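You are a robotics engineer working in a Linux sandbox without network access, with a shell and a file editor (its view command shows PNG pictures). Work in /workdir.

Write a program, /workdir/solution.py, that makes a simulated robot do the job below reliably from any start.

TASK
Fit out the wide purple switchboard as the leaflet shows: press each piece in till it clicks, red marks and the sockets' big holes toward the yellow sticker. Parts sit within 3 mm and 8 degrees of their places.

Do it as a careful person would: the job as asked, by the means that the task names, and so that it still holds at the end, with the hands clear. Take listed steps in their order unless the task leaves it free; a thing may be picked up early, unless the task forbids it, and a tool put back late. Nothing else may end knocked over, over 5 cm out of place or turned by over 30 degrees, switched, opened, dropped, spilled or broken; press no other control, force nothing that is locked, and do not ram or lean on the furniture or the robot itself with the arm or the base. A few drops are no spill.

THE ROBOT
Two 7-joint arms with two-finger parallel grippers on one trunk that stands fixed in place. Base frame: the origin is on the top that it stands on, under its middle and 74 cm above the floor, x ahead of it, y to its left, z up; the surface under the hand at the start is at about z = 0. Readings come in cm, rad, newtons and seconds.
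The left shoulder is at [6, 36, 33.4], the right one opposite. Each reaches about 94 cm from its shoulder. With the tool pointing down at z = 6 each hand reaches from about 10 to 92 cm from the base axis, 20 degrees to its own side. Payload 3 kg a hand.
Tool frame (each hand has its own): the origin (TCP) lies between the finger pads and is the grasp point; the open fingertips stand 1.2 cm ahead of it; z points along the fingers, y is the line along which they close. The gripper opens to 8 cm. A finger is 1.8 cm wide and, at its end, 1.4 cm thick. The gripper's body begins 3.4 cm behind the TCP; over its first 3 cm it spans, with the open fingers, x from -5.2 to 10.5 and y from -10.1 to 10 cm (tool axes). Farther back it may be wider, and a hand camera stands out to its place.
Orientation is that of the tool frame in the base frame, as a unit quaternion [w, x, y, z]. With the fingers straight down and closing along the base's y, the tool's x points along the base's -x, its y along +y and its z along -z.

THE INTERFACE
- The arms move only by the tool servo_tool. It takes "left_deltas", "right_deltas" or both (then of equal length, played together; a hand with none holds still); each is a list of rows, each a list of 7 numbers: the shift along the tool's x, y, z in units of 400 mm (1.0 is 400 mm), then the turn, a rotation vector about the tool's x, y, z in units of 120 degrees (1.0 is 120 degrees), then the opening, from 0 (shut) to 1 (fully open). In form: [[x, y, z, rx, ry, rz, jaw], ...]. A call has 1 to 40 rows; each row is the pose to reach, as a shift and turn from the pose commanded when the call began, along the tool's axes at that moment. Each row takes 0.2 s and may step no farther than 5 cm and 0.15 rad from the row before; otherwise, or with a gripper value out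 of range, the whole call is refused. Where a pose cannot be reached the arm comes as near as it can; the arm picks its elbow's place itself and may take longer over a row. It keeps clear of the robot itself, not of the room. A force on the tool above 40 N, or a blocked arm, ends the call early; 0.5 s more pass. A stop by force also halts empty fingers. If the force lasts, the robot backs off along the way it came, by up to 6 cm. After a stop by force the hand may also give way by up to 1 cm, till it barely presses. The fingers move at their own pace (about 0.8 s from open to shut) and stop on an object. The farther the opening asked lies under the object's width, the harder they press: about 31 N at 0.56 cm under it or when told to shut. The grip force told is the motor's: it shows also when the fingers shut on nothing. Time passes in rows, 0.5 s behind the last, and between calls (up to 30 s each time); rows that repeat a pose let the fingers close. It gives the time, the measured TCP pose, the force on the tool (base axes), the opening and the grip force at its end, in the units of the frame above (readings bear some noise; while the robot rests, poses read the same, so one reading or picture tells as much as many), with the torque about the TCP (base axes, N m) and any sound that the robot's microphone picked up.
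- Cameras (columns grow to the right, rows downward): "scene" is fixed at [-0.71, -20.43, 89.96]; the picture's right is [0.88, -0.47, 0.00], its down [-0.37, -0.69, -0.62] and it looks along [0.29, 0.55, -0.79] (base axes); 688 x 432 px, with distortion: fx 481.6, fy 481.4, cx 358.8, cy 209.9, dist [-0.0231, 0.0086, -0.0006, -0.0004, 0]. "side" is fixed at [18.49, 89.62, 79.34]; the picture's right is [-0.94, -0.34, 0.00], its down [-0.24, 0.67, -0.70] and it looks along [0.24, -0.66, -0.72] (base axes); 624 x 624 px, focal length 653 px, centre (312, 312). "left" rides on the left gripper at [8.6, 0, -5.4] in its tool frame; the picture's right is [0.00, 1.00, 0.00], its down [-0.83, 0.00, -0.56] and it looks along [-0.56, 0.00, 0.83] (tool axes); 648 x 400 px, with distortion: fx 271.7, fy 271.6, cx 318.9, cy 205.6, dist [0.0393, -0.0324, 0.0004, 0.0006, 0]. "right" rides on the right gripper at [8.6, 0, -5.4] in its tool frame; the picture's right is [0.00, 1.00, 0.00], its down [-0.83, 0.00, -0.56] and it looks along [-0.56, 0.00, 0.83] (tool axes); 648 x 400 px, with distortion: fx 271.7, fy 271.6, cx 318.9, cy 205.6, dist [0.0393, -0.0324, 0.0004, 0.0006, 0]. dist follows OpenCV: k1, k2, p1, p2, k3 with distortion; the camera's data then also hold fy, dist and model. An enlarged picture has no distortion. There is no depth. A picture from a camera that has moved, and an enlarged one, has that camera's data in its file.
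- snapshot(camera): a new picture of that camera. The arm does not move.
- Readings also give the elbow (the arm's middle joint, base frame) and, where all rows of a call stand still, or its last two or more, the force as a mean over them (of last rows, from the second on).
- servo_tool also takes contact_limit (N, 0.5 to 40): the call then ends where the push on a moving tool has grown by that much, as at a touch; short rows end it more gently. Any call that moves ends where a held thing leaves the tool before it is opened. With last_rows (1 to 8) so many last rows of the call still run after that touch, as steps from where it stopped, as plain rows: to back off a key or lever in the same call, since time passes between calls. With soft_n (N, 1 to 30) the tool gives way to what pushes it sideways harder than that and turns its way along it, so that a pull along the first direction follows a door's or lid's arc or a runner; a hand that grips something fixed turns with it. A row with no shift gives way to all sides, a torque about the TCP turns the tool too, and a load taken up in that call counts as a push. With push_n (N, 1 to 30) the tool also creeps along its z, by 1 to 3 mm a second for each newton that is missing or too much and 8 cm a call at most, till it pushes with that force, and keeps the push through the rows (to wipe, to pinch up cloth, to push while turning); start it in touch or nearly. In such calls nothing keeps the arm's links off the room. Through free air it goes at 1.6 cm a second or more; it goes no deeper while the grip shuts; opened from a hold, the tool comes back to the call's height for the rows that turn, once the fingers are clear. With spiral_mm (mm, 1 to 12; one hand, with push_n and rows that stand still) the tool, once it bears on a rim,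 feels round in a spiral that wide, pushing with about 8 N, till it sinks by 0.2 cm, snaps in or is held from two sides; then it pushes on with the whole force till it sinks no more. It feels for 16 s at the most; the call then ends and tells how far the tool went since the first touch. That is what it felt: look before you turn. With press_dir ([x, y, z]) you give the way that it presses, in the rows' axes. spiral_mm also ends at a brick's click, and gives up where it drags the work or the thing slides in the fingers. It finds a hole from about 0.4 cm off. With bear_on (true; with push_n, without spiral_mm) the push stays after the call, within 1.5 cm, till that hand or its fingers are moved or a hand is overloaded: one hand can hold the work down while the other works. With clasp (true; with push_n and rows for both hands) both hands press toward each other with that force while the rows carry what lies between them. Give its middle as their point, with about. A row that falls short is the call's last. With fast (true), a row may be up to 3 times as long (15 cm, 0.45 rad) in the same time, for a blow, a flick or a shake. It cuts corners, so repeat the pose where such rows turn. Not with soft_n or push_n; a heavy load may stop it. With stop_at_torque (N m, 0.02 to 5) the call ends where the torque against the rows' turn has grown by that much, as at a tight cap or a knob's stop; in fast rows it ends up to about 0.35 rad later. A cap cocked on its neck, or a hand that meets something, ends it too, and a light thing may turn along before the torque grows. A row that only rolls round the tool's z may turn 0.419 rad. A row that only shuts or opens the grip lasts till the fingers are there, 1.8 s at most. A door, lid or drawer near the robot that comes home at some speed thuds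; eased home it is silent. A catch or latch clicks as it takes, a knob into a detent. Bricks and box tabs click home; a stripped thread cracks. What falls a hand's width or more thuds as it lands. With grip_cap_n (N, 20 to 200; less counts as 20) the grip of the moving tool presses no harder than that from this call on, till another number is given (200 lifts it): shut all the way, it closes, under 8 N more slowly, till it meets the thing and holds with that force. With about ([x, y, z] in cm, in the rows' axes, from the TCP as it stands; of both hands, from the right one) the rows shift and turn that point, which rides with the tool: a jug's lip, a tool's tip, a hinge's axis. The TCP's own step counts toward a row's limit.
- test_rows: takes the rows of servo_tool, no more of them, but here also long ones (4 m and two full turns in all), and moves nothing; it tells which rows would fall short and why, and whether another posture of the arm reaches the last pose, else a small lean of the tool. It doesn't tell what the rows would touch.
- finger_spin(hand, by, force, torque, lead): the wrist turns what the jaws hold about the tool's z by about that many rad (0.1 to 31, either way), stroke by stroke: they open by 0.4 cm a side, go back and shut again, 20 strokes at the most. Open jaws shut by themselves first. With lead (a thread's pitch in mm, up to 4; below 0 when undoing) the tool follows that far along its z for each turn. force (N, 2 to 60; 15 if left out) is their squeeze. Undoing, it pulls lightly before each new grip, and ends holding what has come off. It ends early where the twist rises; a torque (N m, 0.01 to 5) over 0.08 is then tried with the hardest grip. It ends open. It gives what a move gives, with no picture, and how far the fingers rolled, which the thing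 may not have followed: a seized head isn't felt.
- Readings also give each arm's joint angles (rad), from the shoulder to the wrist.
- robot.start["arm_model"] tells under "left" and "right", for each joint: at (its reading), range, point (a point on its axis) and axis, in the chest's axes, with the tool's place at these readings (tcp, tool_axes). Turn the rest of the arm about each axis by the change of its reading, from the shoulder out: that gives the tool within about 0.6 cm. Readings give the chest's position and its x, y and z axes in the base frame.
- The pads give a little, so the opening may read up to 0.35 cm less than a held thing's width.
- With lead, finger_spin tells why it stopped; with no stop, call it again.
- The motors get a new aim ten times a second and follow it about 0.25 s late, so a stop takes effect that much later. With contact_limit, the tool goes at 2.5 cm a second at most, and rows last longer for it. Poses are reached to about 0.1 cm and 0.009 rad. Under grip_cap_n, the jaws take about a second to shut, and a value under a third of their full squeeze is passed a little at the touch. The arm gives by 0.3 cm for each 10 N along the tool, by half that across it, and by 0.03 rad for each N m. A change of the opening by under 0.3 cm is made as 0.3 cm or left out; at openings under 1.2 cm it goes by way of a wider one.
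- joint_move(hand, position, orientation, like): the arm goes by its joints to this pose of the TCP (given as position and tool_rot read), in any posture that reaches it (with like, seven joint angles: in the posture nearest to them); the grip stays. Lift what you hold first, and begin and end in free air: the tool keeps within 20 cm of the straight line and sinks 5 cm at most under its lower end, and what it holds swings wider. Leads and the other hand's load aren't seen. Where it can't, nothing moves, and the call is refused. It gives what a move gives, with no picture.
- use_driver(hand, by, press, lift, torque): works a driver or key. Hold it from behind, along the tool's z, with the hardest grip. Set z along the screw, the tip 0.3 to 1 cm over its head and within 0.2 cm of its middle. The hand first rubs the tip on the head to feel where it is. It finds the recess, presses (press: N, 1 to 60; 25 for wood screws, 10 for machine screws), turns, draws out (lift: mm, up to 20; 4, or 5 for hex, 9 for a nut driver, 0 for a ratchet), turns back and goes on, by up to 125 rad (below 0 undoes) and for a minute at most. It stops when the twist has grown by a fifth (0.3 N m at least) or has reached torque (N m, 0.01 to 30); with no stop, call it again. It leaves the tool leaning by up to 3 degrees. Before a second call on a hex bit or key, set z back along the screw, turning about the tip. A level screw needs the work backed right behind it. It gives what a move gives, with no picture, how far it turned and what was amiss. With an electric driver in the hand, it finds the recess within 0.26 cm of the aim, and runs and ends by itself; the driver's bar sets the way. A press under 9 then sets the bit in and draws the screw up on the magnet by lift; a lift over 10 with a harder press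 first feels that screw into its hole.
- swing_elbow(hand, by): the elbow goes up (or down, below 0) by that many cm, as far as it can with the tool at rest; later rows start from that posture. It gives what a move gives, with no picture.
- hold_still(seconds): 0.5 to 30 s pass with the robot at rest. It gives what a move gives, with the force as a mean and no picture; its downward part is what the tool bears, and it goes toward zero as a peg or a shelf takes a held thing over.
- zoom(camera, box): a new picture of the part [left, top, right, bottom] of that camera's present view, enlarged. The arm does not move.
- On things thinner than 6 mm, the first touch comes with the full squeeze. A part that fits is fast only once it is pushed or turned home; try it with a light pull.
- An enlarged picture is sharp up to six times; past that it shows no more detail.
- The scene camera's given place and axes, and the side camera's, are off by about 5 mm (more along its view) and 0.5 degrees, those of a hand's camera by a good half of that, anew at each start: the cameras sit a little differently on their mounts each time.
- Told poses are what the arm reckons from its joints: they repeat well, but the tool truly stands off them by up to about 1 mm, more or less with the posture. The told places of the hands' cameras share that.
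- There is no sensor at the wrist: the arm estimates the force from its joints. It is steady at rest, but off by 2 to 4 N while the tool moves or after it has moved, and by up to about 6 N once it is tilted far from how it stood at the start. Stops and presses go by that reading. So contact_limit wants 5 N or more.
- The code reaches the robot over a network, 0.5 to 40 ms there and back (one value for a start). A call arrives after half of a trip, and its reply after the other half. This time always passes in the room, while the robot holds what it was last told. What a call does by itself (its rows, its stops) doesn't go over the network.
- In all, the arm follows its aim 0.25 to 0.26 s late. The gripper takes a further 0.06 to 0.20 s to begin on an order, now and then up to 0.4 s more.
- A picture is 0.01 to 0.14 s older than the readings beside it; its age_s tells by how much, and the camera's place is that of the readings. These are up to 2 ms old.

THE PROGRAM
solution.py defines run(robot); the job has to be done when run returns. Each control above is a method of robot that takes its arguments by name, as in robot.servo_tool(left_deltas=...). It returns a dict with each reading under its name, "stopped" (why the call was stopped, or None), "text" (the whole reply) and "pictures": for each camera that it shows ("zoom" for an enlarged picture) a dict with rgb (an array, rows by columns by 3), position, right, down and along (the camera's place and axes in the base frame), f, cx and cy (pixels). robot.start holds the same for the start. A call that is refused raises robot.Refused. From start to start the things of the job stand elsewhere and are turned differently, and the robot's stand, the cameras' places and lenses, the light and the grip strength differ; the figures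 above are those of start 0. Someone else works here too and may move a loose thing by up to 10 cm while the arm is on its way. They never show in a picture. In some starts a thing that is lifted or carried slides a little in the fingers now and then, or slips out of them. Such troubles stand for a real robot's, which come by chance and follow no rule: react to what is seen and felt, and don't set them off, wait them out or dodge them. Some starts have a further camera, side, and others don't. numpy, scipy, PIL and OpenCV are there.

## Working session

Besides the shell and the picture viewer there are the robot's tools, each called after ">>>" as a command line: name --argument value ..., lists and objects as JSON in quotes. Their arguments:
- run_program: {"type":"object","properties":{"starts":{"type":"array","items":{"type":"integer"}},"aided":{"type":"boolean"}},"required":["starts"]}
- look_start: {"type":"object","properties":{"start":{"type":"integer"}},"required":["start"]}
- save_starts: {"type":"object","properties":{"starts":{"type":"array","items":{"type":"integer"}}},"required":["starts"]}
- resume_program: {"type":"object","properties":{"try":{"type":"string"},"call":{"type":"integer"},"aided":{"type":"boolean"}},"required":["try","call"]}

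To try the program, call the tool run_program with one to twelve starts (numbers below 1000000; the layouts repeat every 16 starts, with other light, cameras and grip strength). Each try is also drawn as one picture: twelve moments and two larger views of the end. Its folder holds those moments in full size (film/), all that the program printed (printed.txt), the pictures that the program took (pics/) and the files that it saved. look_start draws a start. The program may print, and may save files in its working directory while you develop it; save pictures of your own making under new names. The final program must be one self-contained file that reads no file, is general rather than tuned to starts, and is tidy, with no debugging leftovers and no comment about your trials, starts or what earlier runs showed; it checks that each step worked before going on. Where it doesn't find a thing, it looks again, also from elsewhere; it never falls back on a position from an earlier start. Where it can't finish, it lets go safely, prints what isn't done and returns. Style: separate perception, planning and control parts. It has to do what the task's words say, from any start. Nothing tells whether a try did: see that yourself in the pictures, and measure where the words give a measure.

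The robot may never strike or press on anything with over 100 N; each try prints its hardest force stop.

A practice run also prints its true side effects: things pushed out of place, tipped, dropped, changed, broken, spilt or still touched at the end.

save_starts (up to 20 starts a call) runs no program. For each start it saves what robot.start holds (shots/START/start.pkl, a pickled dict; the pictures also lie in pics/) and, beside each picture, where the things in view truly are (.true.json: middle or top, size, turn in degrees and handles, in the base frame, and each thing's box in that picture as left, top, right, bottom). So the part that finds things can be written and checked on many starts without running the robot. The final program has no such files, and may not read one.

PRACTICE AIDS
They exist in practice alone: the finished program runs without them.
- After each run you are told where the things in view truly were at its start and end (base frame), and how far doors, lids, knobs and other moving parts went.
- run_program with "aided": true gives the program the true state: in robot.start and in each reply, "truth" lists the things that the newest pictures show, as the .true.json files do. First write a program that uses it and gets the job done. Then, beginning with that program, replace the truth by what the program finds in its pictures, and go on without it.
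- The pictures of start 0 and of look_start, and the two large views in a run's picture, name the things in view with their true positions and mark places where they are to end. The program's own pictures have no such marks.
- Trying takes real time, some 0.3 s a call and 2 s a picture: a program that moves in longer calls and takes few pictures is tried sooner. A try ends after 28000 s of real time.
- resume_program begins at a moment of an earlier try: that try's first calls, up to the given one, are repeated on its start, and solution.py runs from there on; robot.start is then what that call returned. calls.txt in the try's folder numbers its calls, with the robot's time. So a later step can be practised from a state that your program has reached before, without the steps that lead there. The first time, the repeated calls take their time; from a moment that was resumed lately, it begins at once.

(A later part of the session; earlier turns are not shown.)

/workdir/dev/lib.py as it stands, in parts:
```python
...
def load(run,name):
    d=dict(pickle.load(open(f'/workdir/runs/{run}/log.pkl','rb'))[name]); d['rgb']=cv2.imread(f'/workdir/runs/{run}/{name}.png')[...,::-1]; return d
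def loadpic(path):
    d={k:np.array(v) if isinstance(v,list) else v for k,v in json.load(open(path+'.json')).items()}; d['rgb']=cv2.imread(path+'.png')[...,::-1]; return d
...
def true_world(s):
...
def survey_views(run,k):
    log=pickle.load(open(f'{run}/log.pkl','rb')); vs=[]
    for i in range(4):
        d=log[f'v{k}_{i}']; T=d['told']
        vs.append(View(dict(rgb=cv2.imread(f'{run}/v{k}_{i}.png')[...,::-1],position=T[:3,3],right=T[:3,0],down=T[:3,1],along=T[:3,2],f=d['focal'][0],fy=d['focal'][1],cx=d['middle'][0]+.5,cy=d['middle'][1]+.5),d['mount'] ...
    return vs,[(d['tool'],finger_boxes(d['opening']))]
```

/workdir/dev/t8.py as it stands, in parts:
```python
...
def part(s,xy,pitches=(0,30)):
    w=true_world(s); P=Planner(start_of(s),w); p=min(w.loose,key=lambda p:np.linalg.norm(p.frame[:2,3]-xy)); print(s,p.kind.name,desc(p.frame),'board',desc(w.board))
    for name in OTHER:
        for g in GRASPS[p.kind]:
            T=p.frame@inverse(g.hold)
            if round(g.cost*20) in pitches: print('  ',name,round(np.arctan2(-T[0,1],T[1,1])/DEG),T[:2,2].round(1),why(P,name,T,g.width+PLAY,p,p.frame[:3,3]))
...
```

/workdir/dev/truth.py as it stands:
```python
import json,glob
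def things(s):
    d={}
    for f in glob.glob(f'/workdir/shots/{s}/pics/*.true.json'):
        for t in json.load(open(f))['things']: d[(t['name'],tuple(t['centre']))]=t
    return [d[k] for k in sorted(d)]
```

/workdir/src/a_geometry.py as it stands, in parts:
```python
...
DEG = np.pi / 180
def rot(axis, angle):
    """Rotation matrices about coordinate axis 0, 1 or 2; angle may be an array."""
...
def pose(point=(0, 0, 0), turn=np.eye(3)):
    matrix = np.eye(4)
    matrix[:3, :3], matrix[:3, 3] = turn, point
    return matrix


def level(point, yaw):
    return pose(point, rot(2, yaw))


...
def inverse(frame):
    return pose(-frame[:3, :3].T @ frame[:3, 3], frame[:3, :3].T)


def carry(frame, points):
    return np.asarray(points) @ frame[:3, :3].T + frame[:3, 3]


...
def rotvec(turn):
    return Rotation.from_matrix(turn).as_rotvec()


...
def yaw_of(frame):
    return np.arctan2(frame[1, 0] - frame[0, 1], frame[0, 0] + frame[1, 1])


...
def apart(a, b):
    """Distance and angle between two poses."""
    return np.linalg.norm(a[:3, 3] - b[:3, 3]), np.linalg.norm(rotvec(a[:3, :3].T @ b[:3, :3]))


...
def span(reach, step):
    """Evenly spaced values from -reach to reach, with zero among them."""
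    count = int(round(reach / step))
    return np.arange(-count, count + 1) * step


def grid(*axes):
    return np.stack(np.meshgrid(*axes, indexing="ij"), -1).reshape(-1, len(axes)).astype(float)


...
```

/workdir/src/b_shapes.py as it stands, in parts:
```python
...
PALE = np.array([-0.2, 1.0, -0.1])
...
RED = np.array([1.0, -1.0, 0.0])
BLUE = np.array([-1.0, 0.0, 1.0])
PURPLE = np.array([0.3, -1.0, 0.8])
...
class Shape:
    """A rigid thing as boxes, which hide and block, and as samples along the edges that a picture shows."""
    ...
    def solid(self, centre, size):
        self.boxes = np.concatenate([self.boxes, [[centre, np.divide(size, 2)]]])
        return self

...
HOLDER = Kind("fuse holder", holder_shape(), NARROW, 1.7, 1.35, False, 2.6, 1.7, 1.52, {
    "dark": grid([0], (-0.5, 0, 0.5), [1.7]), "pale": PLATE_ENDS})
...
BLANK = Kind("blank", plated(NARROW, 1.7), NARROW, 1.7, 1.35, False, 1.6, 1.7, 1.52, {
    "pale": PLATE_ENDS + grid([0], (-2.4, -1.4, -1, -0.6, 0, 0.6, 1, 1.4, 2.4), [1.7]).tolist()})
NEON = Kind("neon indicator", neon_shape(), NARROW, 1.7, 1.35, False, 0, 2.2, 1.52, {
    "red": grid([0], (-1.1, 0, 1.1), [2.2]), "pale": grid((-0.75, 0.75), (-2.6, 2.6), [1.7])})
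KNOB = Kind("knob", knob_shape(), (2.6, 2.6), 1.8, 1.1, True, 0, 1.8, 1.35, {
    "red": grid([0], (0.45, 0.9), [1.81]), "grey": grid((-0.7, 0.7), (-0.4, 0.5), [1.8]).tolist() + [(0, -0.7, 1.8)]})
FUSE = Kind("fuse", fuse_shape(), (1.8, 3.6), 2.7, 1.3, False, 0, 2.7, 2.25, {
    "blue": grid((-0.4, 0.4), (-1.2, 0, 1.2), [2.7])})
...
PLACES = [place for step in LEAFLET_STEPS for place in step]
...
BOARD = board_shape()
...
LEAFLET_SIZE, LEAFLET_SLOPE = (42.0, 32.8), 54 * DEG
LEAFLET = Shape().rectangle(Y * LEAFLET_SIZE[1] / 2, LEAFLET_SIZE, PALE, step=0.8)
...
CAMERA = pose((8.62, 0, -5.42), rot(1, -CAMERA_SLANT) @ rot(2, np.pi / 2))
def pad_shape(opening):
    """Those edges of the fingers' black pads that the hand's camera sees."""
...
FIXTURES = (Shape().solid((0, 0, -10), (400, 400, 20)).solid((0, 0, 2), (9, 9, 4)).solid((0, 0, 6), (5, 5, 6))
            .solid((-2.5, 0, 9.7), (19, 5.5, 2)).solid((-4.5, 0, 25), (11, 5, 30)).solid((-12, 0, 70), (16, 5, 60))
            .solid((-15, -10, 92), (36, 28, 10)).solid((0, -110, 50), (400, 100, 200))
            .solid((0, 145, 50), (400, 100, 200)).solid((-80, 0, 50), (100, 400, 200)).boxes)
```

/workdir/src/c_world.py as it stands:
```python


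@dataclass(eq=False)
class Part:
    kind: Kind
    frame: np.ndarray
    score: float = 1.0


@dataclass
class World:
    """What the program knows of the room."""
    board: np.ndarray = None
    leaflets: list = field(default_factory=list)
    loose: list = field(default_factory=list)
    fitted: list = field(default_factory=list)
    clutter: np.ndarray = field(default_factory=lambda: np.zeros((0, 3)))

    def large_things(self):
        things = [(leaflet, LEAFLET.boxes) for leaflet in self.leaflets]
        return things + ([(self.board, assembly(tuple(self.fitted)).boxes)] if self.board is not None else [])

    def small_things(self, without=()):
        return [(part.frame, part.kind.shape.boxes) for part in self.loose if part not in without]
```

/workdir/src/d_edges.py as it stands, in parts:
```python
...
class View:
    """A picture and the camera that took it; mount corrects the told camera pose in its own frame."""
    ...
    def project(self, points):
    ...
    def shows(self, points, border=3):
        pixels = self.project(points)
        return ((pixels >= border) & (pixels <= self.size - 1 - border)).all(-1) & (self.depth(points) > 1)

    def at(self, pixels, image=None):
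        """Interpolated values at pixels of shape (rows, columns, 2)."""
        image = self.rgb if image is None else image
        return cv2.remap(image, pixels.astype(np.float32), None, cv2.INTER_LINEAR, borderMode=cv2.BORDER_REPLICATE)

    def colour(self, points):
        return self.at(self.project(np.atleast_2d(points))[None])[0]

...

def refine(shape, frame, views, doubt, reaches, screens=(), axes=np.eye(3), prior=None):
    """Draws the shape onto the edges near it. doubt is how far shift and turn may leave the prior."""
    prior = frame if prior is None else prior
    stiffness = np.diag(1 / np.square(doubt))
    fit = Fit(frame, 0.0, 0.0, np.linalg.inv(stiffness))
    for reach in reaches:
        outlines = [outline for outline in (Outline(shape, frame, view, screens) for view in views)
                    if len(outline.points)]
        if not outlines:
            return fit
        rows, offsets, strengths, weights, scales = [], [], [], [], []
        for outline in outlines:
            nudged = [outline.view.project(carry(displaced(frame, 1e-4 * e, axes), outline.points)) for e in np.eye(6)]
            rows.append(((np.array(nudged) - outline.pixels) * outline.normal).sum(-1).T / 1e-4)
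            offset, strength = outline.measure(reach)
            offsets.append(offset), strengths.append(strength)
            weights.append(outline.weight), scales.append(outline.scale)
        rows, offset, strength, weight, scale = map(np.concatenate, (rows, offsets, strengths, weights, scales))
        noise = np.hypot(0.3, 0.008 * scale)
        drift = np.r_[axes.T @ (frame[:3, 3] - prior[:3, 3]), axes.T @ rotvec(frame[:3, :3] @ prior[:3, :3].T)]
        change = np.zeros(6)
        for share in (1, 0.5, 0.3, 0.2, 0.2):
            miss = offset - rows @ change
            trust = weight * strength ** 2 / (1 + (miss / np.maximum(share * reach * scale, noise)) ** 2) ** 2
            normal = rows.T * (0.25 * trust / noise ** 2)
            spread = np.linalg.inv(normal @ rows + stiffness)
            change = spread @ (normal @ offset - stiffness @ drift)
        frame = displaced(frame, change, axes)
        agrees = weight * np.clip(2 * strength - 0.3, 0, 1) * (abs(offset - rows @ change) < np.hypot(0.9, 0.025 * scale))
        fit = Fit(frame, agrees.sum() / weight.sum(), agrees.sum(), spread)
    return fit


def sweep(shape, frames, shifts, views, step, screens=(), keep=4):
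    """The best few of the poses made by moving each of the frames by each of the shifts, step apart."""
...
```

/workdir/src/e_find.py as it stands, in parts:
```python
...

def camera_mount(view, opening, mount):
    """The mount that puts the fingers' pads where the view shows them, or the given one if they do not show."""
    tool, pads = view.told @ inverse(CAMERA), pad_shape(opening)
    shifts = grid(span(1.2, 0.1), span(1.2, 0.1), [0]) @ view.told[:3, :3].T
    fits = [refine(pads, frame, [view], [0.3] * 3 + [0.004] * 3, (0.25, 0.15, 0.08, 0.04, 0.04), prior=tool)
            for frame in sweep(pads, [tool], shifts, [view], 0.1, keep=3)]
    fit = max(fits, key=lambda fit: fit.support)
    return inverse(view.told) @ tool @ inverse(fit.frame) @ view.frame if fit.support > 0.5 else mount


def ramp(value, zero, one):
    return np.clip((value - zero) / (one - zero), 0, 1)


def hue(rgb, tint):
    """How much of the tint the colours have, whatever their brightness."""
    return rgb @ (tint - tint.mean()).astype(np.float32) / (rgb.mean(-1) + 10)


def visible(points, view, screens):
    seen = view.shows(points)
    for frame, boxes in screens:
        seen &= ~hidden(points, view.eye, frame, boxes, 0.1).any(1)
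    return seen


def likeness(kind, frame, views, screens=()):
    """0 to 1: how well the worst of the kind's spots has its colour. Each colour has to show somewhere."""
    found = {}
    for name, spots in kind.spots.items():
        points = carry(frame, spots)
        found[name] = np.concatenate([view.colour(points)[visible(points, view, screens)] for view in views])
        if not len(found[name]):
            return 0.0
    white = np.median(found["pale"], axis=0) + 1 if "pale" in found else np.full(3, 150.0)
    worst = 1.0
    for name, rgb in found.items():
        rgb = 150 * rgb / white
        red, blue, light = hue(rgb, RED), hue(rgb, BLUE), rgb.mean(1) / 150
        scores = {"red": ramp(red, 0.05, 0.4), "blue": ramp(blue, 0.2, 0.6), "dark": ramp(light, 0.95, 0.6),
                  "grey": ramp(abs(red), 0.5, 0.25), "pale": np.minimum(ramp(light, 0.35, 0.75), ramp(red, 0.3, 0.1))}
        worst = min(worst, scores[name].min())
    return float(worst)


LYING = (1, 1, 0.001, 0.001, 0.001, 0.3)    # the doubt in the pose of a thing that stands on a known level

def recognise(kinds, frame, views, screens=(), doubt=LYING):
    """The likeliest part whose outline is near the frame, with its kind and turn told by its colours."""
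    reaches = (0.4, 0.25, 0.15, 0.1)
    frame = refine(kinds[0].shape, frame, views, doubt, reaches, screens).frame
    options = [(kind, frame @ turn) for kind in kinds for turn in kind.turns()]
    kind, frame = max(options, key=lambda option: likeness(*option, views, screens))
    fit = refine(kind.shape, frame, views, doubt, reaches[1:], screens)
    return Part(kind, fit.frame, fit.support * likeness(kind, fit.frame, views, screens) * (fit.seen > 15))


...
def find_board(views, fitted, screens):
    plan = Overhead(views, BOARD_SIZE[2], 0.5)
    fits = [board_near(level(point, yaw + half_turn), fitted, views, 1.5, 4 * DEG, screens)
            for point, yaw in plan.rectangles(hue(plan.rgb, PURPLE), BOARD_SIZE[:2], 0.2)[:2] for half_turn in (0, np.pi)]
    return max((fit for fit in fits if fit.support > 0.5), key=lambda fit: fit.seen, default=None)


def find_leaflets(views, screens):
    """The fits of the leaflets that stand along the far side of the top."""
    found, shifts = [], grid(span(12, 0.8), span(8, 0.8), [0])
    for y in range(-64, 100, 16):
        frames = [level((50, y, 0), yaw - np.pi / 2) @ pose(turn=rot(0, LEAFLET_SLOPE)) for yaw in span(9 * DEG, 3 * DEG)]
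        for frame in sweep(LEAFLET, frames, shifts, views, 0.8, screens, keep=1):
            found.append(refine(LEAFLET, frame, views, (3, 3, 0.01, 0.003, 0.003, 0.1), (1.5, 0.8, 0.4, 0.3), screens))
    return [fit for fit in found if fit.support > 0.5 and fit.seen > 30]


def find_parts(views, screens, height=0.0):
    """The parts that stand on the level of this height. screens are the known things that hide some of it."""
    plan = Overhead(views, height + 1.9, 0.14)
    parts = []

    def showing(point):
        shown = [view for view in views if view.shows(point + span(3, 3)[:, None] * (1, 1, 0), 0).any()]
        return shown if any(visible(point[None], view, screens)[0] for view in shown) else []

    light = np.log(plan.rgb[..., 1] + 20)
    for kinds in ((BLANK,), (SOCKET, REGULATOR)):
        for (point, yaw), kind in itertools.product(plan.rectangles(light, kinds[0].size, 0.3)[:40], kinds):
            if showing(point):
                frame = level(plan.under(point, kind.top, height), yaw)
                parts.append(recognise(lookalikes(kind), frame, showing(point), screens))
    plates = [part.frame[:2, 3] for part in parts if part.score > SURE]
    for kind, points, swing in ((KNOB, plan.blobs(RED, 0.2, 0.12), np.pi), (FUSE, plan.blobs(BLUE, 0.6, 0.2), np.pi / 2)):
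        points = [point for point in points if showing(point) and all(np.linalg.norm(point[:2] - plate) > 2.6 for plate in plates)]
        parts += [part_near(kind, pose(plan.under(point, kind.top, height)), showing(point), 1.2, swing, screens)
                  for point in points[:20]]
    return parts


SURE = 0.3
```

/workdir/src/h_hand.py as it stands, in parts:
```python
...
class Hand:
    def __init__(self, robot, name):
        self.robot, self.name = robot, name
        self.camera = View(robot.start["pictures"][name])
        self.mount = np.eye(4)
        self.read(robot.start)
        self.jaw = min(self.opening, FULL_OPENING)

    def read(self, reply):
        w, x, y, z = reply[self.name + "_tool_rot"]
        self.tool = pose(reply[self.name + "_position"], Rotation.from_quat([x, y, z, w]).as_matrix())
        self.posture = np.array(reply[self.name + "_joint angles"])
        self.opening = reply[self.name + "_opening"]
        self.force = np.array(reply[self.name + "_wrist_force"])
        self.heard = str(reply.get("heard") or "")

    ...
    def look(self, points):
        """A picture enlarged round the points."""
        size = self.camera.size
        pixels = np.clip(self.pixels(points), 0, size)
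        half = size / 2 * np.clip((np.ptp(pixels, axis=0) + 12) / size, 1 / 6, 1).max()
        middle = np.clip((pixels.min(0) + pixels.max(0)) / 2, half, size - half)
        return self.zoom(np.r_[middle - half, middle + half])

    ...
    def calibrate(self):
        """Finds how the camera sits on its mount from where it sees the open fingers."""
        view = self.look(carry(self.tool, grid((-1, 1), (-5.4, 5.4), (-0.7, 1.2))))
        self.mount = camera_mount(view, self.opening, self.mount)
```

View /tmp/m.png

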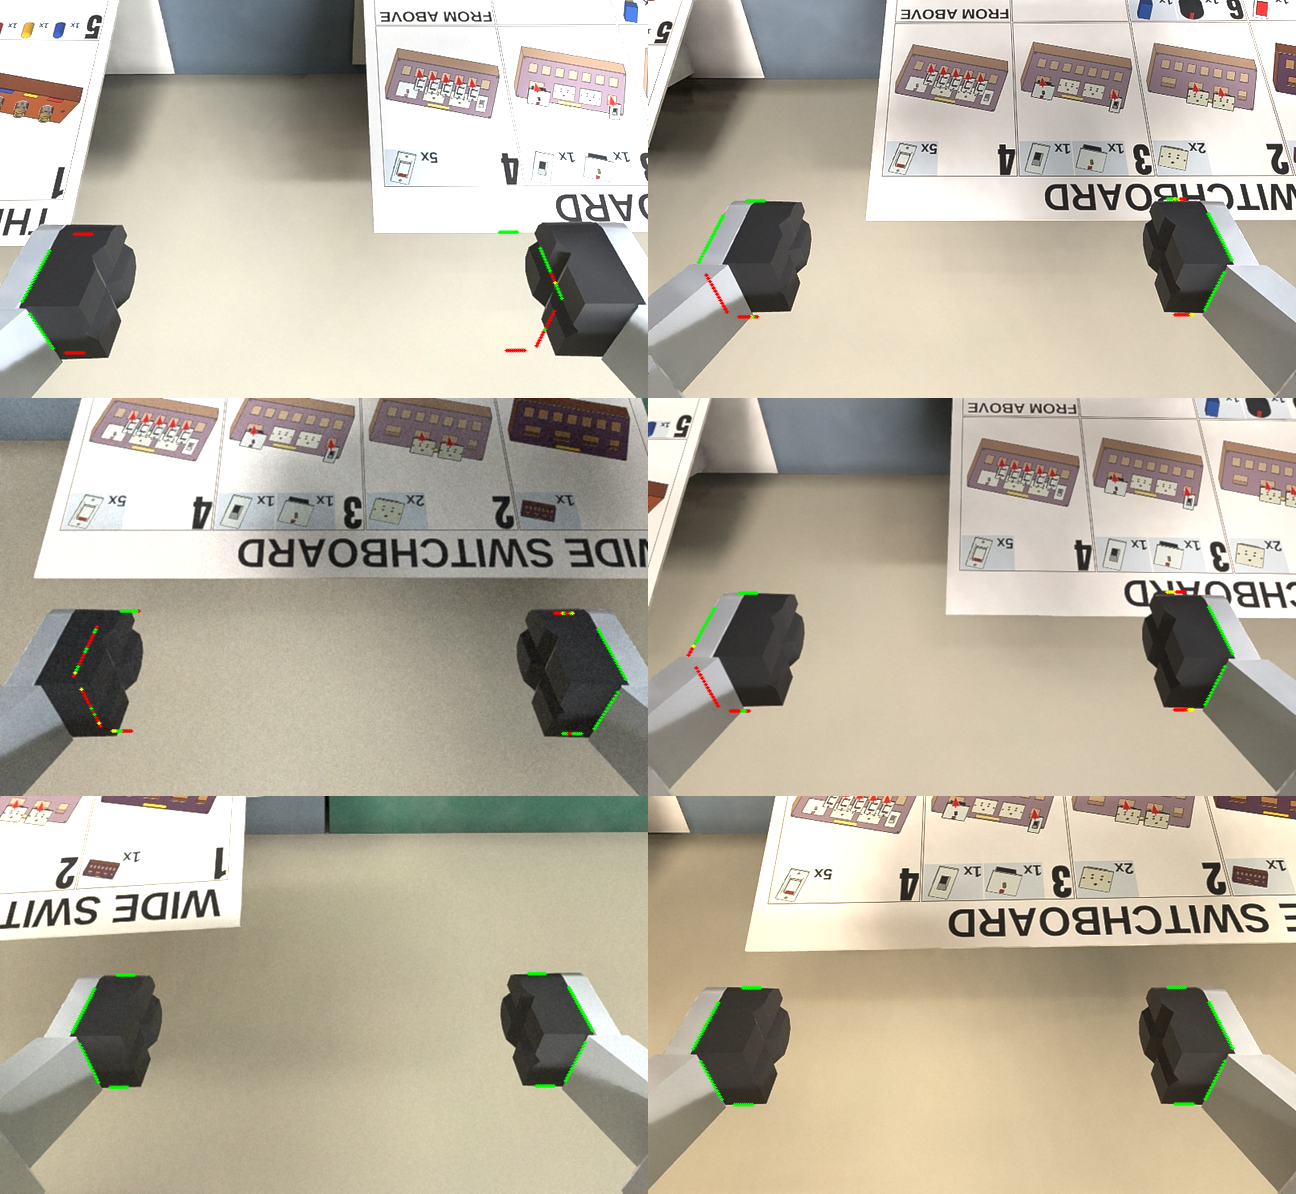

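```bash
cd /workdir; python3 - <<'E'
p='src/e_find.py'; s=open(p).read()
a=s.index('def camera_mount'); b=s.index('def ramp')
s=s[:a]+'''def camera_mount(view, opening):
    """The mount that puts the fingers' pads where the view shows them, or None."""
    tool, pads, axes = view.told @ inverse(CAMERA), pad_shape(opening), view.told[:3, :3]
    frames = [pose(depth * axes[:, 2]) @ tool for depth in span(1.8, 0.2)]
    fits = [refine(pads, frame, [view], [1] * 3 + [0.004] * 3, (0.25, 0.15, 0.08, 0.04, 0.04), prior=tool)
            for frame in sweep(pads, frames, grid(span(1.2, 0.1), span(1.2, 0.1), [0]) @ axes.T, [view], 0.1)]
    fit = max(fits, key=lambda fit: fit.seen)
    return inverse(view.told) @ tool @ inverse(fit.frame) @ view.frame if fit.support > 0.75 else None


'''+s[b:]
a=s.index('def likeness'); b=s.index('LYING =')
s=s[:a]+'''def colours(points, views, screens):
    return np.concatenate([view.colour(points)[visible(points, view, screens)] for view in views])


def likeness(kind, frame, views, screens=()):
    """0 to 1: how well the worst of the kind's spots has its colour. Each colour has to show somewhere."""
    found = {name: colours(carry(frame, spots), views, screens) for name, spots in kind.spots.items()}
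    if not all(map(len, found.values())):
        return 0.0
    white = np.percentile(found["pale"], 80, axis=0) + 1 if "pale" in found else np.full(3, 150.0)
    worst = ramp(abs(hue(white, BLUE)), 0.7, 0.45) * ramp(abs(hue(white, PURPLE)), 0.3, 0.2)
    for name, rgb in found.items():
        rgb = 150 * rgb / white
        red, blue, light = hue(rgb, RED), hue(rgb, BLUE), rgb.mean(1) / 150
        grey = ramp(abs(red), 0.45, 0.25)
        scores = {"red": ramp(red, 0.05, 0.4), "blue": ramp(blue, 0.2, 0.6), "dark": grey * ramp(light, 0.95, 0.6),
                  "grey": grey, "pale": np.minimum(ramp(light, 0.35, 0.75), ramp(abs(red), 0.3, 0.1))}
        worst = min(worst, scores[name].min())
    return float(worst)


def stands_out(part, views, screens):
    """0 to 1: whether the part's face differs from what lies round it on at least three sides."""
    kind = part.kind
    tint = {KNOB: None, FUSE: BLUE}.get(kind, PALE)
    if tint is None:
        return 1.0
    steps = []
    for out in (X, Y, -X, -Y):
        half = np.r_[kind.size, 0] / 2
        rim = Z * kind.top + half * out + span(0.6, 0.3)[:, None] * half * np.cross(Z, out)
        inside, outside = (colours(carry(part.frame, rim + offset * out), views, screens) for offset in (-0.22, 0.7))
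        if len(inside) and len(outside):
            inside, outside = np.median(inside, axis=0), np.median(outside, axis=0)
            steps.append((inside - outside) @ tint / (inside.mean() + 10))
    return float(ramp(np.sort(steps)[1 if len(steps) == 4 else 0], 0.03, 0.12)) if len(steps) > 2 else 0.0


'''+s[b:]
s=s.replace('''    return Part(kind, fit.frame, fit.support * likeness(kind, fit.frame, views, screens) * (fit.seen > 15))''','''    return Part(kind, fit.frame, fit.support * likeness(kind, fit.frame, views, screens) * ramp(fit.seen, 8, 20))''')
open(p,'w').write(s)
p='src/h_hand.py'; s=open(p).read()
s=s.replace('''        view = self.look(carry(self.tool, grid((-1, 1), (-5.4, 5.4), (-0.7, 1.2))))
        self.mount = camera_mount(view, self.opening, self.mount)
''','''        mount = camera_mount(self.look(carry(self.tool, grid((-1, 1), (-6, 6), (-0.7, 1.2)))), self.opening)
        self.calibrated = mount is not None
        if self.calibrated:
            self.mount = mount
''').replace("self.mount = np.eye(4)\n","self.mount, self.calibrated = np.eye(4), False\n")
open(p,'w').write(s)
E
cd dev; cat > t15.py <<'E'
from lib import *
for s in range(16,32):
    run=glob.glob(f'/workdir/runs/01[23]_start{s}')[0]; log=pickle.load(open(f'{run}/log.pkl','rb')); M={}
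    for h,n in (('left','002'),('right','004')):
        v=View(loadpic(f'{run}/pics/{n}_zoom')); M[h]=camera_mount(v,8.0)
    print(s,*[m if m is None else f'{m[:3,3]} {rotvec(m[:3,:3])/DEG}' for m in M.values()])
    for d in log.values(): d['mount']=M[d['hand']] if M[d['hand']] is not None else np.eye(4)
    pickle.dump(log,open(f'{run}/log.pkl','wb'))
E
export OMP_NUM_THREADS=1; time python3 t15.py;  python3 t14.py 18 25 28 >/tmp/a & python3 t14.py 31 29 > /tmp/b; wait; cat /tmp/a /tmp/b
```

```text
16 [-0.032  0.188  0.089] [0.035 0.03  0.001] [ 0.09  -0.265 -0.354] [-0.01   0.174  0.31 ]
17 [-0.021 -0.024 -0.344] [0.014 0.102 0.048] [ 0.187  0.1   -0.122] [-0.035  0.027  0.045]
18 [-0.185  0.254  0.017] [ 0.    -0.004  0.053] [-0.137 -0.193  1.006] [-0.059  0.15   0.19 ]
19 [-0.138 -0.241 -0.179] [-0.011 -0.022  0.102] [0.225 0.098 0.246] [0.014 0.075 0.102]
20 [ 0.074  0.108 -0.516] [0.036 0.036 0.145] [ 0.394 -0.116  0.009] [0.032 0.002 0.054]
21 [-0.002  0.29  -0.158] [ 0.035 -0.074 -0.164] [ 0.076 -0.032 -0.406] [-0.009  0.087  0.139]
22 [-0.218 -0.012  0.175] [ 0.034 -0.119 -0.221] [-0.068 -0.049  0.281] [ 0.03   0.002 -0.039]
23 [-0.079 -0.014 -0.17 ] [-0.011 -0.026 -0.047] [-0.13   0.06   0.272] [ 0.003 -0.068 -0.048]
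24 [-0.019  0.043 -0.435] [ 0.002 -0.037 -0.131] [-0.233 -0.185  0.38 ] [-0.009  0.083  0.29 ]
25 [-0.061  0.148  0.012] [ 0.016 -0.006 -0.028] [-0.092 -0.26  -0.682] [ 0.031 -0.04  -0.036]
26 [-0.208  0.071  0.443] [0.015 0.12  0.141] [ 0.192  0.117 -0.186] [-0.008  0.077  0.151]
27 [-0.44  -0.208 -0.031] [-0.003  0.023 -0.051] [-0.188 -0.205 -0.637] [-0.024  0.118  0.22 ]
28 [-0.353  0.035 -0.18 ] [ 0.071 -0.029  0.008] [-0.095 -0.086  0.597] [ 0.006 -0.049  0.031]
29 [-0.137  0.313 -0.454] [0.042 0.03  0.159] [-0.079 -0.056 -0.109] [-0.024  0.143  0.321]
30 [-0.063  0.123 -0.273] [-0.053  0.092  0.171] [ 0.175 -0.028 -0.325] [-0.031 -0.037 -0.226]
31 [ 0.013 -0.145  0.029] [0.004 0.067 0.033] [-0.01  -0.087 -0.492] [ 0.043 -0.054 -0.147]
18 0 10 pads [-0.14 -0.19  1.01] free [-0.2  -0.59  0.98] [-0.83 -0.35 -0.05] 0.03 tied [-0.51 -0.43 -0.13] 0.04
18 1 12 pads [-0.19  0.25  0.02] free [0.2  0.42 0.16] [ 0.18 -0.52  0.2 ] 0.05 tied [-0.01 -0.16  0.21] 0.06
25 0 12 pads [-0.09 -0.26 -0.68] free [ 0.16 -0.23 -0.81] [ 0.15 -0.56  0.17] 0.02 tied [ 0.15 -0.36  0.18] 0.03
25 1 12 pads [-0.06  0.15  0.01] free [ 0.11 -0.11  0.2 ] [-0.36 -0.32  0.05] 0.03 tied [-0.14 -0.12  0.09] 0.03
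28 0 12 pads [-0.1  -0.09  0.6 ] free [-0.02 -0.03  0.58] [ 0.12 -0.25  0.17] 0.02 tied [ 0.08 -0.21  0.18] 0.02
28 1 12 pads [-0.35  0.04 -0.18] free [-0.31  0.26 -0.22] [ 0.69 -0.18  0.18] 0.02 tied [ 0.55 -0.19  0.16] 0.03
31 0 13 pads [-0.01 -0.09 -0.49] free [-0.22  0.18 -0.46] [ 0.42  0.1  -0.19] 0.06 tied [ 0.16 -0.12 -0.18] 0.07
31 1 13 pads [ 0.01 -0.14  0.03] free [ 0.09 -0.11  0.21] [-0.28 -0.09  0.14] 0.03 tied [-0.38  0.02  0.12] 0.03
29 0 12 pads [-0.08 -0.06 -0.11] free [-0.11 -0.05 -0.15] [-0.22  0.26  0.21] 0.02 tied [-0.25  0.27  0.21] 0.03
29 1 12 pads [-0.14  0.31 -0.45] free [-0.    0.73 -0.36] [ 0.18 -0.3   0.29] 0.04 tied [-0.31 -0.26  0.26] 0.05
real	0m14.074s
user	0m13.774s
sys	0m0.264s
```

```bash
cd /workdir; python3 - <<'E'
p='src/e_find.py'; s=open(p).read()
a=s.index('def stands_out'); b=s.index('LYING =')
s=s[:a]+'''def stands_out(kind, frame, views, screens):
    """0 to 1: whether the face differs from what lies round it, on every side that shows but one."""
    if kind is KNOB:
        return 1.0
    steps, half = [], np.r_[kind.size, 0] / 2
    for out in (X, Y, -X, -Y):
        rim = Z * kind.top + half * out + span(0.6, 0.3)[:, None] * half * np.cross(Z, out)
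        inside, outside = (colours(carry(frame, rim + offset * out), views, screens) for offset in (-0.22, 1.0))
        if len(inside) and len(outside):
            inside, outside = np.median(inside, axis=0), np.median(outside, axis=0)
            steps.append((inside - outside) @ (BLUE if kind is FUSE else PALE) / (inside.mean() + 10))
    scores = ramp(np.sort(steps), 0.03, 0.15)
    return float(scores[1] * (0.6 + 0.4 * scores[0])) if len(steps) > 2 else 0.0


'''+s[b:]
s=s.replace('''    return Part(kind, fit.frame, fit.support * likeness(kind, fit.frame, views, screens) * ramp(fit.seen, 8, 20))''','''    looks = likeness(kind, fit.frame, views, screens) * stands_out(kind, fit.frame, views, screens)
    return Part(kind, fit.frame, fit.support * looks * ramp(fit.seen, 8, 20))''')
a=s.index('def find_leaflets'); b=s.index('def find_parts')
s=s[:a]+'''def find_leaflets(views, screens):
    """The poses of the leaflets that stand along the far side of the top."""
    fits, shifts = [], grid(span(12, 0.8), span(8, 0.8), [0])
    for y in range(-64, 100, 16):
        frames = [level((50, y, 0), yaw - np.pi / 2) @ pose(turn=rot(0, LEAFLET_SLOPE)) for yaw in span(9 * DEG, 3 * DEG)]
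        fits += [refine(LEAFLET, frame, views, (3, 3, 0.01, 0.003, 0.003, 0.1), (1.5, 1, 0.8), screens, slack=0.4)
                 for frame in sweep(LEAFLET, frames, shifts, views, 0.8, screens, keep=1)]
    leaflets = []
    for fit in sorted(fits, key=lambda fit: -fit.seen * fit.support):
        if fit.support > 0.55 and fit.seen > 25 and all(apart(fit.frame, other)[0] > 40 for other in leaflets):
            leaflets.append(fit.frame)
    return leaflets


'''+s[b:]
s=s.replace('''

SURE = 0.3
''','''

def likeliest(parts, kinds):
    """For each of the kinds the best of the parts that does not lie where a better one does."""
    chosen, taken, wanted = [], [], list(kinds)
    for part in sorted(parts, key=lambda part: -part.score):
        if part.score > SURE and all(not other.covers(part.frame[:3, 3], 1.0) for other in taken):
            taken.append(part)
            if part.kind in wanted:
                wanted.remove(part.kind)
                chosen.append(part)
    return chosen
''').replace("LYING = (","SURE = 0.3    # the least score of a part that counts as found\nLYING = (")
s=s.replace('''    plates = [part.frame[:2, 3] for part in parts if part.score > SURE]
''','''    plates = [part for part in parts if part.score > SURE]
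''').replace("all(np.linalg.norm(point[:2] - plate) > 2.6 for plate in plates)]","not any(plate.covers(point, 0) for plate in plates)]")
open(p,'w').write(s)
p='src/c_world.py'; s=open(p).read()
s=s.replace('''    score: float = 1.0
''','''    score: float = 1.0

    def covers(self, point, margin):
        return (abs(carry(inverse(self.frame), point)[:2]) < np.divide(self.kind.size, 2) + margin).all()
''')
open(p,'w').write(s)
p='src/d_edges.py'; s=open(p).read()
s=s.replace("axes=np.eye(3), prior=None):","axes=np.eye(3), prior=None, slack=0.025):").replace("np.hypot(0.3, 0.008 * scale)","np.hypot(0.9, slack * scale) / 3").replace("(abs(offset - rows @ change) < np.hypot(0.9, 0.025 * scale))","(abs(offset - rows @ change) < 3 * noise)")
s=s.replace('''doubt is how far shift and turn may leave the prior."""''','''doubt is how far shift and turn may leave the prior,
    and slack how far an edge may lie off and still count."""''')
open(p,'w').write(s)
E
cd dev; cat > t13.py <<'E'
from lib import *
for s in map(int,sys.argv[1:]):
    run=glob.glob(f'/workdir/runs/01[23]_start{s}')[0]; w=true_world(s%16); t0=time.time()
    S=[survey_views(run,k) for k in (0,1)]; vs=S[0][0]+S[1][0]; sc=S[0][1]+S[1][1]
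    b=max(filter(None,[find_board(v,(),c) for v,c in S]),key=lambda f:f.seen)
    L=find_leaflets(vs,sc)
    print(s,'board',f'{(b.frame-w.board)[:3,3].round(1)} {(yaw_of(b.frame)-yaw_of(w.board))/DEG:.1f} {b.support:.2f}','leaf',[f'{(l-w.leaflets[0])[:2,3].round(1)} {yaw_of(l)/DEG:.0f}' for l in L])
    sc=sc+[(b.frame,BOARD.boxes),(np.eye(4),FIXTURES[1:4])]+[(l,LEAFLET.boxes) for l in L]+[(pose((6,y,0)),Shape().solid((-3,0,12),(20,15,24)).boxes) for y in(-36,36)]
    ps=sum([find_parts(v,sc) for v,c in S],[]); ch=likeliest(ps,[p.kind for p in PLACES]); out=[]
    for p in w.loose:
        c=[q for q in ch if apart(q.frame,p.frame)[0]<1.8]; q=max(c,key=lambda q:q.score,default=None)
        if q is None: out.append(f'{p.kind.name[:6]}:NONE{p.frame[:2,3]}'); continue
        dy=(yaw_of(q.frame)-yaw_of(p.frame))/DEG; m=360 if p.kind.marked else 180; dy=(dy+m/2)%m-m/2
        out.append(f'{p.kind.name[:2]}:{q.score:.2f}'+('' if q.kind is p.kind and abs(dy)<6 else f'WRONG({q.kind.name[:2]},{dy:.0f})')+(f'd{apart(q.frame,p.frame)[0]:.1f}' if apart(q.frame,p.frame)[0]>.7 else ''))
    print('    ',*out,'FP',[(q.kind.name[:6],np.round(q.frame[:2,3]).tolist(),round(float(q.score),2)) for q in ps if q.score>.25 and all(not p.covers(q.frame[:3,3],1) for p in w.loose)],f't {time.time()-t0:.0f}')
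E
export OMP_NUM_THREADS=1; python3 t13.py 16 17 18 19 20 21 22 23 >/tmp/a & python3 t13.py 24 25 26 27 28 29 30 31 > /tmp/b; wait; cat /tmp/a /tmp/b
```

```text
16 board [-0.1 -0.  -0.1] 0.1 0.98 leaf ['[0.2 0.2] -90', '[  1.8 -64.4] -90', '[-3.9 74.9] -90']
     fu:0.90 bl:0.99 so:1.00 so:1.00 sw:0.98 sw:1.00 sw:1.00 sw:0.93 sw:1.00 re:0.86 fu:1.00 ne:0.99 kn:1.00 FP [] t 38
17 board [ 0.3 -0.3  0.1] 0.4 0.98 leaf ['[ 0.  -0.6] -89', '[  3.6 -62.1] -90', '[ 3.4 90.4] -89']
     fu:0.95 bl:0.83 so:1.00 so:0.98 sw:0.94 sw:0.99 sw:0.99 sw:1.00 sw:1.00 re:1.00 fu:1.00 ne:1.00 kn:1.00 FP [('blank', [47.0, -12.0], 0.4), ('fuse', [23.0, -30.0], 0.27), ('fuse', [21.0, -31.0], 0.29), ('blank', [44.0, 69.0], 0.44), ('knob', [43.0, 66.0], 0.31), ('knob', [42.0, 72.0], 0.26), ('knob', [32.0, 23.0], 0.36)] t 39
18 board [-0.   0.1  0. ] 0.2 0.90 leaf ['[0.2 0.7] -90', '[  0.9 -64. ] -91']
     fu:0.89d1.0 blank:NONE[47.5 62.4] so:1.00 so:0.97 sw:0.86d1.5 sw:0.98 sw:0.99 sw:0.92 sw:0.85 re:0.99 fu:0.99 ne:0.81 kn:1.00 FP [('blank', [54.0, -11.0], 0.34), ('fuse', [28.0, -7.0], 0.38), ('fuse', [27.0, -4.0], 0.25)] t 39
19 board [-0.1  0.  -0.1] -0.4 0.99 leaf ['[ 0.  -0.1] -90', '[  1.6 -64.8] -90', '[-4.1 61.5] -90']
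     fu:0.59 blank:NONE[54.3 42.6] so:1.00 so:0.98 sw:0.91 sw:0.94 sw:0.95 sw:0.95 sw:0.92 re:1.00 fu:0.86 ne:0.88WRONG(bl,1) kn:0.98 FP [('blank', [53.0, -4.0], 0.25), ('fuse', [28.0, -25.0], 0.3)] t 34
20 board [-0.1  0.  -0.4] 0.1 0.99 leaf ['[-0.  -0.2] -90', '[  1.4 -65.5] -90', '[ 1.1 89.8] -90']
     fu:0.86 bl:1.00 so:1.00 so:0.96 sw:0.72 sw:0.98 sw:1.00 sw:1.00 sw:0.95 re:1.00 fu:1.00 ne:1.00 kn:1.00 FP [('blank', [48.0, -9.0], 0.34), ('fuse', [21.0, -31.0], 0.41), ('fuse', [22.0, -29.0], 0.3)] t 35
21 board [ 0.  -0.1 -0.2] -0.1 0.96 leaf ['[0.2 0. ] -87', '[  3.5 -64.1] -90', '[-2.1 74.6] -90']
     fu:0.72 bl:1.00 so:0.99 so:1.00 sw:1.00 sw:1.00 sw:0.96 sw:0.93 sw:0.94 re:0.97 fu:1.00 ne:1.00 kn:1.00 FP [('blank', [52.0, 1.0], 0.35), ('knob', [24.0, -45.0], 0.38), ('fuse', [27.0, -20.0], 0.48), ('blank', [51.0, 37.0], 0.39), ('knob', [51.0, 61.0], 0.39), ('knob', [36.0, 34.0], 0.29)] t 38
22 board [ 0.1  0.1 -0.2] 0.4 0.97 leaf ['[0.3 0.2] -90', '[  1.9 -64.5] -90', '[-3.8 73.5] -90']
     fu:0.68 bl:0.83 so:1.00 so:1.00 sw:0.91 sw:0.99 sw:0.90 sw:0.94 sw:0.95 re:1.00 fu:1.00 ne:0.86 kn:1.00 FP [('knob', [24.0, -39.0], 0.26), ('fuse', [27.0, -13.0], 0.3)] t 35
23 board [ 0.1  0.  -0.1] 0.0 0.96 leaf ['[ 0.2 -0. ] -90', '[  1.6 -64.8] -90', '[-3.7 61.1] -90']
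     fuse:NONE[47.3 19.2] bl:1.00 so:0.99 so:1.00 sw:0.92 sw:1.00 sw:0.94 sw:1.00 sw:0.94 re:0.90 fu:1.00 ne:1.00 kn:0.93 FP [('blank', [53.0, -4.0], 0.39), ('fuse', [28.0, -25.0], 0.27)] t 30
24 board [-0.1 -0.2  0.1] 0.4 0.98 leaf ['[0.2 0.1] -89', '[  1.9 -65.7] -90', '[-4.  60.9] -90']
     fu:0.93 bl:1.00 so:1.00 so:1.00 sw:0.98 sw:0.96 sw:1.00 sw:0.95 sw:0.97 re:0.95 fu:1.00 ne:0.93 kn:1.00 FP [('knob', [23.0, 63.0], 0.29), ('fuse', [27.0, -25.0], 0.49), ('knob', [38.0, 75.0], 0.26)] t 36
25 board [-0.1  0.  -0.1] 0.1 0.97 leaf ['[ 0.2 -0.2] -90', '[-10.9  56.6] -89', '[  2.5 -63.7] -90']
     fu:0.93 bl:1.00 so:0.99 so:1.00 sw:0.99 sw:0.96 sw:0.94 sw:0.99 sw:0.93 re:1.00 fu:0.88 ne:0.86 kn:0.98 FP [('blank', [53.0, -12.0], 0.38), ('knob', [23.0, 62.0], 0.27), ('fuse', [27.0, -29.0], 0.38), ('knob', [43.0, 25.0], 0.31)] t 32
26 board [-0.1 -0.1 -0.3] -0.1 0.94 leaf ['[0.1 0.1] -90', '[  1.6 -64.6] -90', '[-3.9 62.7] -90']
     fu:0.91 bl:1.00 so:1.00 so:1.00 sw:0.99 sw:0.88 sw:0.96 sw:1.00 sw:0.99 re:0.98 fu:1.00 ne:0.88 kn:0.94 FP [('knob', [24.0, 63.0], 0.28), ('knob', [24.0, -40.0], 0.27), ('fuse', [27.0, -15.0], 0.32)] t 32
27 board [-0.3  0.1 -0.2] 0.3 1.00 leaf ['[-0.2 -0.1] -92', '[  2.2 -68.6] -90', '[ 1.6 82.6] -91']
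     fu:0.88 bl:1.00 so:1.00 so:1.00 sw:1.00 sw:1.00 sw:1.00 sw:0.94 sw:0.99 re:1.00 fu:1.00 ne:0.91 kn:0.99 FP [('knob', [29.0, 64.0], 0.31), ('fuse', [27.0, -29.0], 0.39), ('knob', [38.0, 71.0], 0.28)] t 33
28 board [ 0.3 -0.  -0.3] -0.0 0.97 leaf ['[ 0.3 -0.1] -91', '[-3.7 53.3] -90', '[  1.8 -65.5] -90']
     fu:0.92 bl:1.00 so:0.98 so:0.99 sw:1.00 sw:0.88 sw:0.99 sw:0.93 sw:0.98 re:0.87 fu:1.00 ne:0.88 kn:1.00 FP [('blank', [48.0, -8.0], 0.34), ('knob', [21.0, 61.0], 0.29), ('knob', [22.0, 53.0], 0.25), ('fuse', [23.0, -29.0], 0.39), ('fuse', [22.0, -31.0], 0.48), ('knob', [43.0, 66.0], 0.32)] t 31
29 board [-0.1 -0.1 -0.2] -0.1 0.97 leaf ['[-2.   4.2] -86', '[  1.4 -58.3] -90', '[-4.3 78.5] -90']
     fu:0.92 bl:1.00 so:0.99 so:1.00 sw:0.92 sw:0.99 sw:0.95 sw:0.90 sw:0.93 re:0.98 fu:0.85 ne:1.00 kn:0.97 FP [('blank', [47.0, -4.0], 0.34), ('knob', [62.0, 49.0], 0.26), ('fuse', [21.0, -31.0], 0.34), ('fuse', [22.0, -30.0], 0.43), ('blank', [45.0, 32.0], 0.48)] t 39
30 board [-0.4 -0.3  0. ] -0.2 0.97 leaf ['[-0.2 -0.4] -90', '[  1.4 -59.1] -90', '[ 1.  90.6] -90']
     fu:0.90 bl:1.00 so:1.00 so:1.00 sw:0.95 sw:0.95 sw:0.98 sw:0.97 sw:0.99 re:0.97 fu:1.00 ne:1.00 kn:0.97d0.7 FP [('blank', [48.0, -9.0], 0.34), ('fuse', [22.0, -30.0], 0.36), ('fuse', [22.0, -31.0], 0.28), ('knob', [25.0, 24.0], 0.52), ('knob', [42.0, 71.0], 0.3), ('knob', [34.0, 24.0], 0.3), ('knob', [32.0, 24.0], 0.28), ('knob', [34.0, 71.0], 0.25)] t 36
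31 board [-0.2  0.1 -0. ] 0.1 0.96 leaf ['[ 0.1 -0.1] -90', '[  2.4 -74.3] -90', '[-3.4 60.7] -90']
     fu:0.78 bl:1.00 so:1.00 so:0.99 sw:0.94 sw:0.95 sw:1.00 sw:0.90 sw:0.98 re:0.98 fu:0.88 ne:0.88 kn:1.00 FP [('blank', [52.0, -3.0], 0.38), ('knob', [29.0, 63.0], 0.29)] t 32
```

```bash
cd /workdir/dev; cat > t16.py <<'E'
from lib import *
s=19; run=glob.glob(f'/workdir/runs/01[23]_start{s}')[0]; w=true_world(s%16); ims=[]
for k in (0,1):
    vs,sc=survey_views(run,k); row=[]
    for p in w.loose:
        if p.kind in (NEON,BLANK,HOLDER,KNOB,FUSE):
            P=grid(span(5,.04),span(5,.04),[1.8]).reshape(251,251,3)+p.frame[:3,3]
            v=max(vs,key=lambda v:v.shows(P).sum()); row.append(v.at(v.project(P)))
    ims.append(np.hstack(row))
cv2.imwrite('/tmp/m.png',np.vstack(ims)[...,::-1].astype(np.uint8))
E
python3 t16.py
```

```text
(no output)
```

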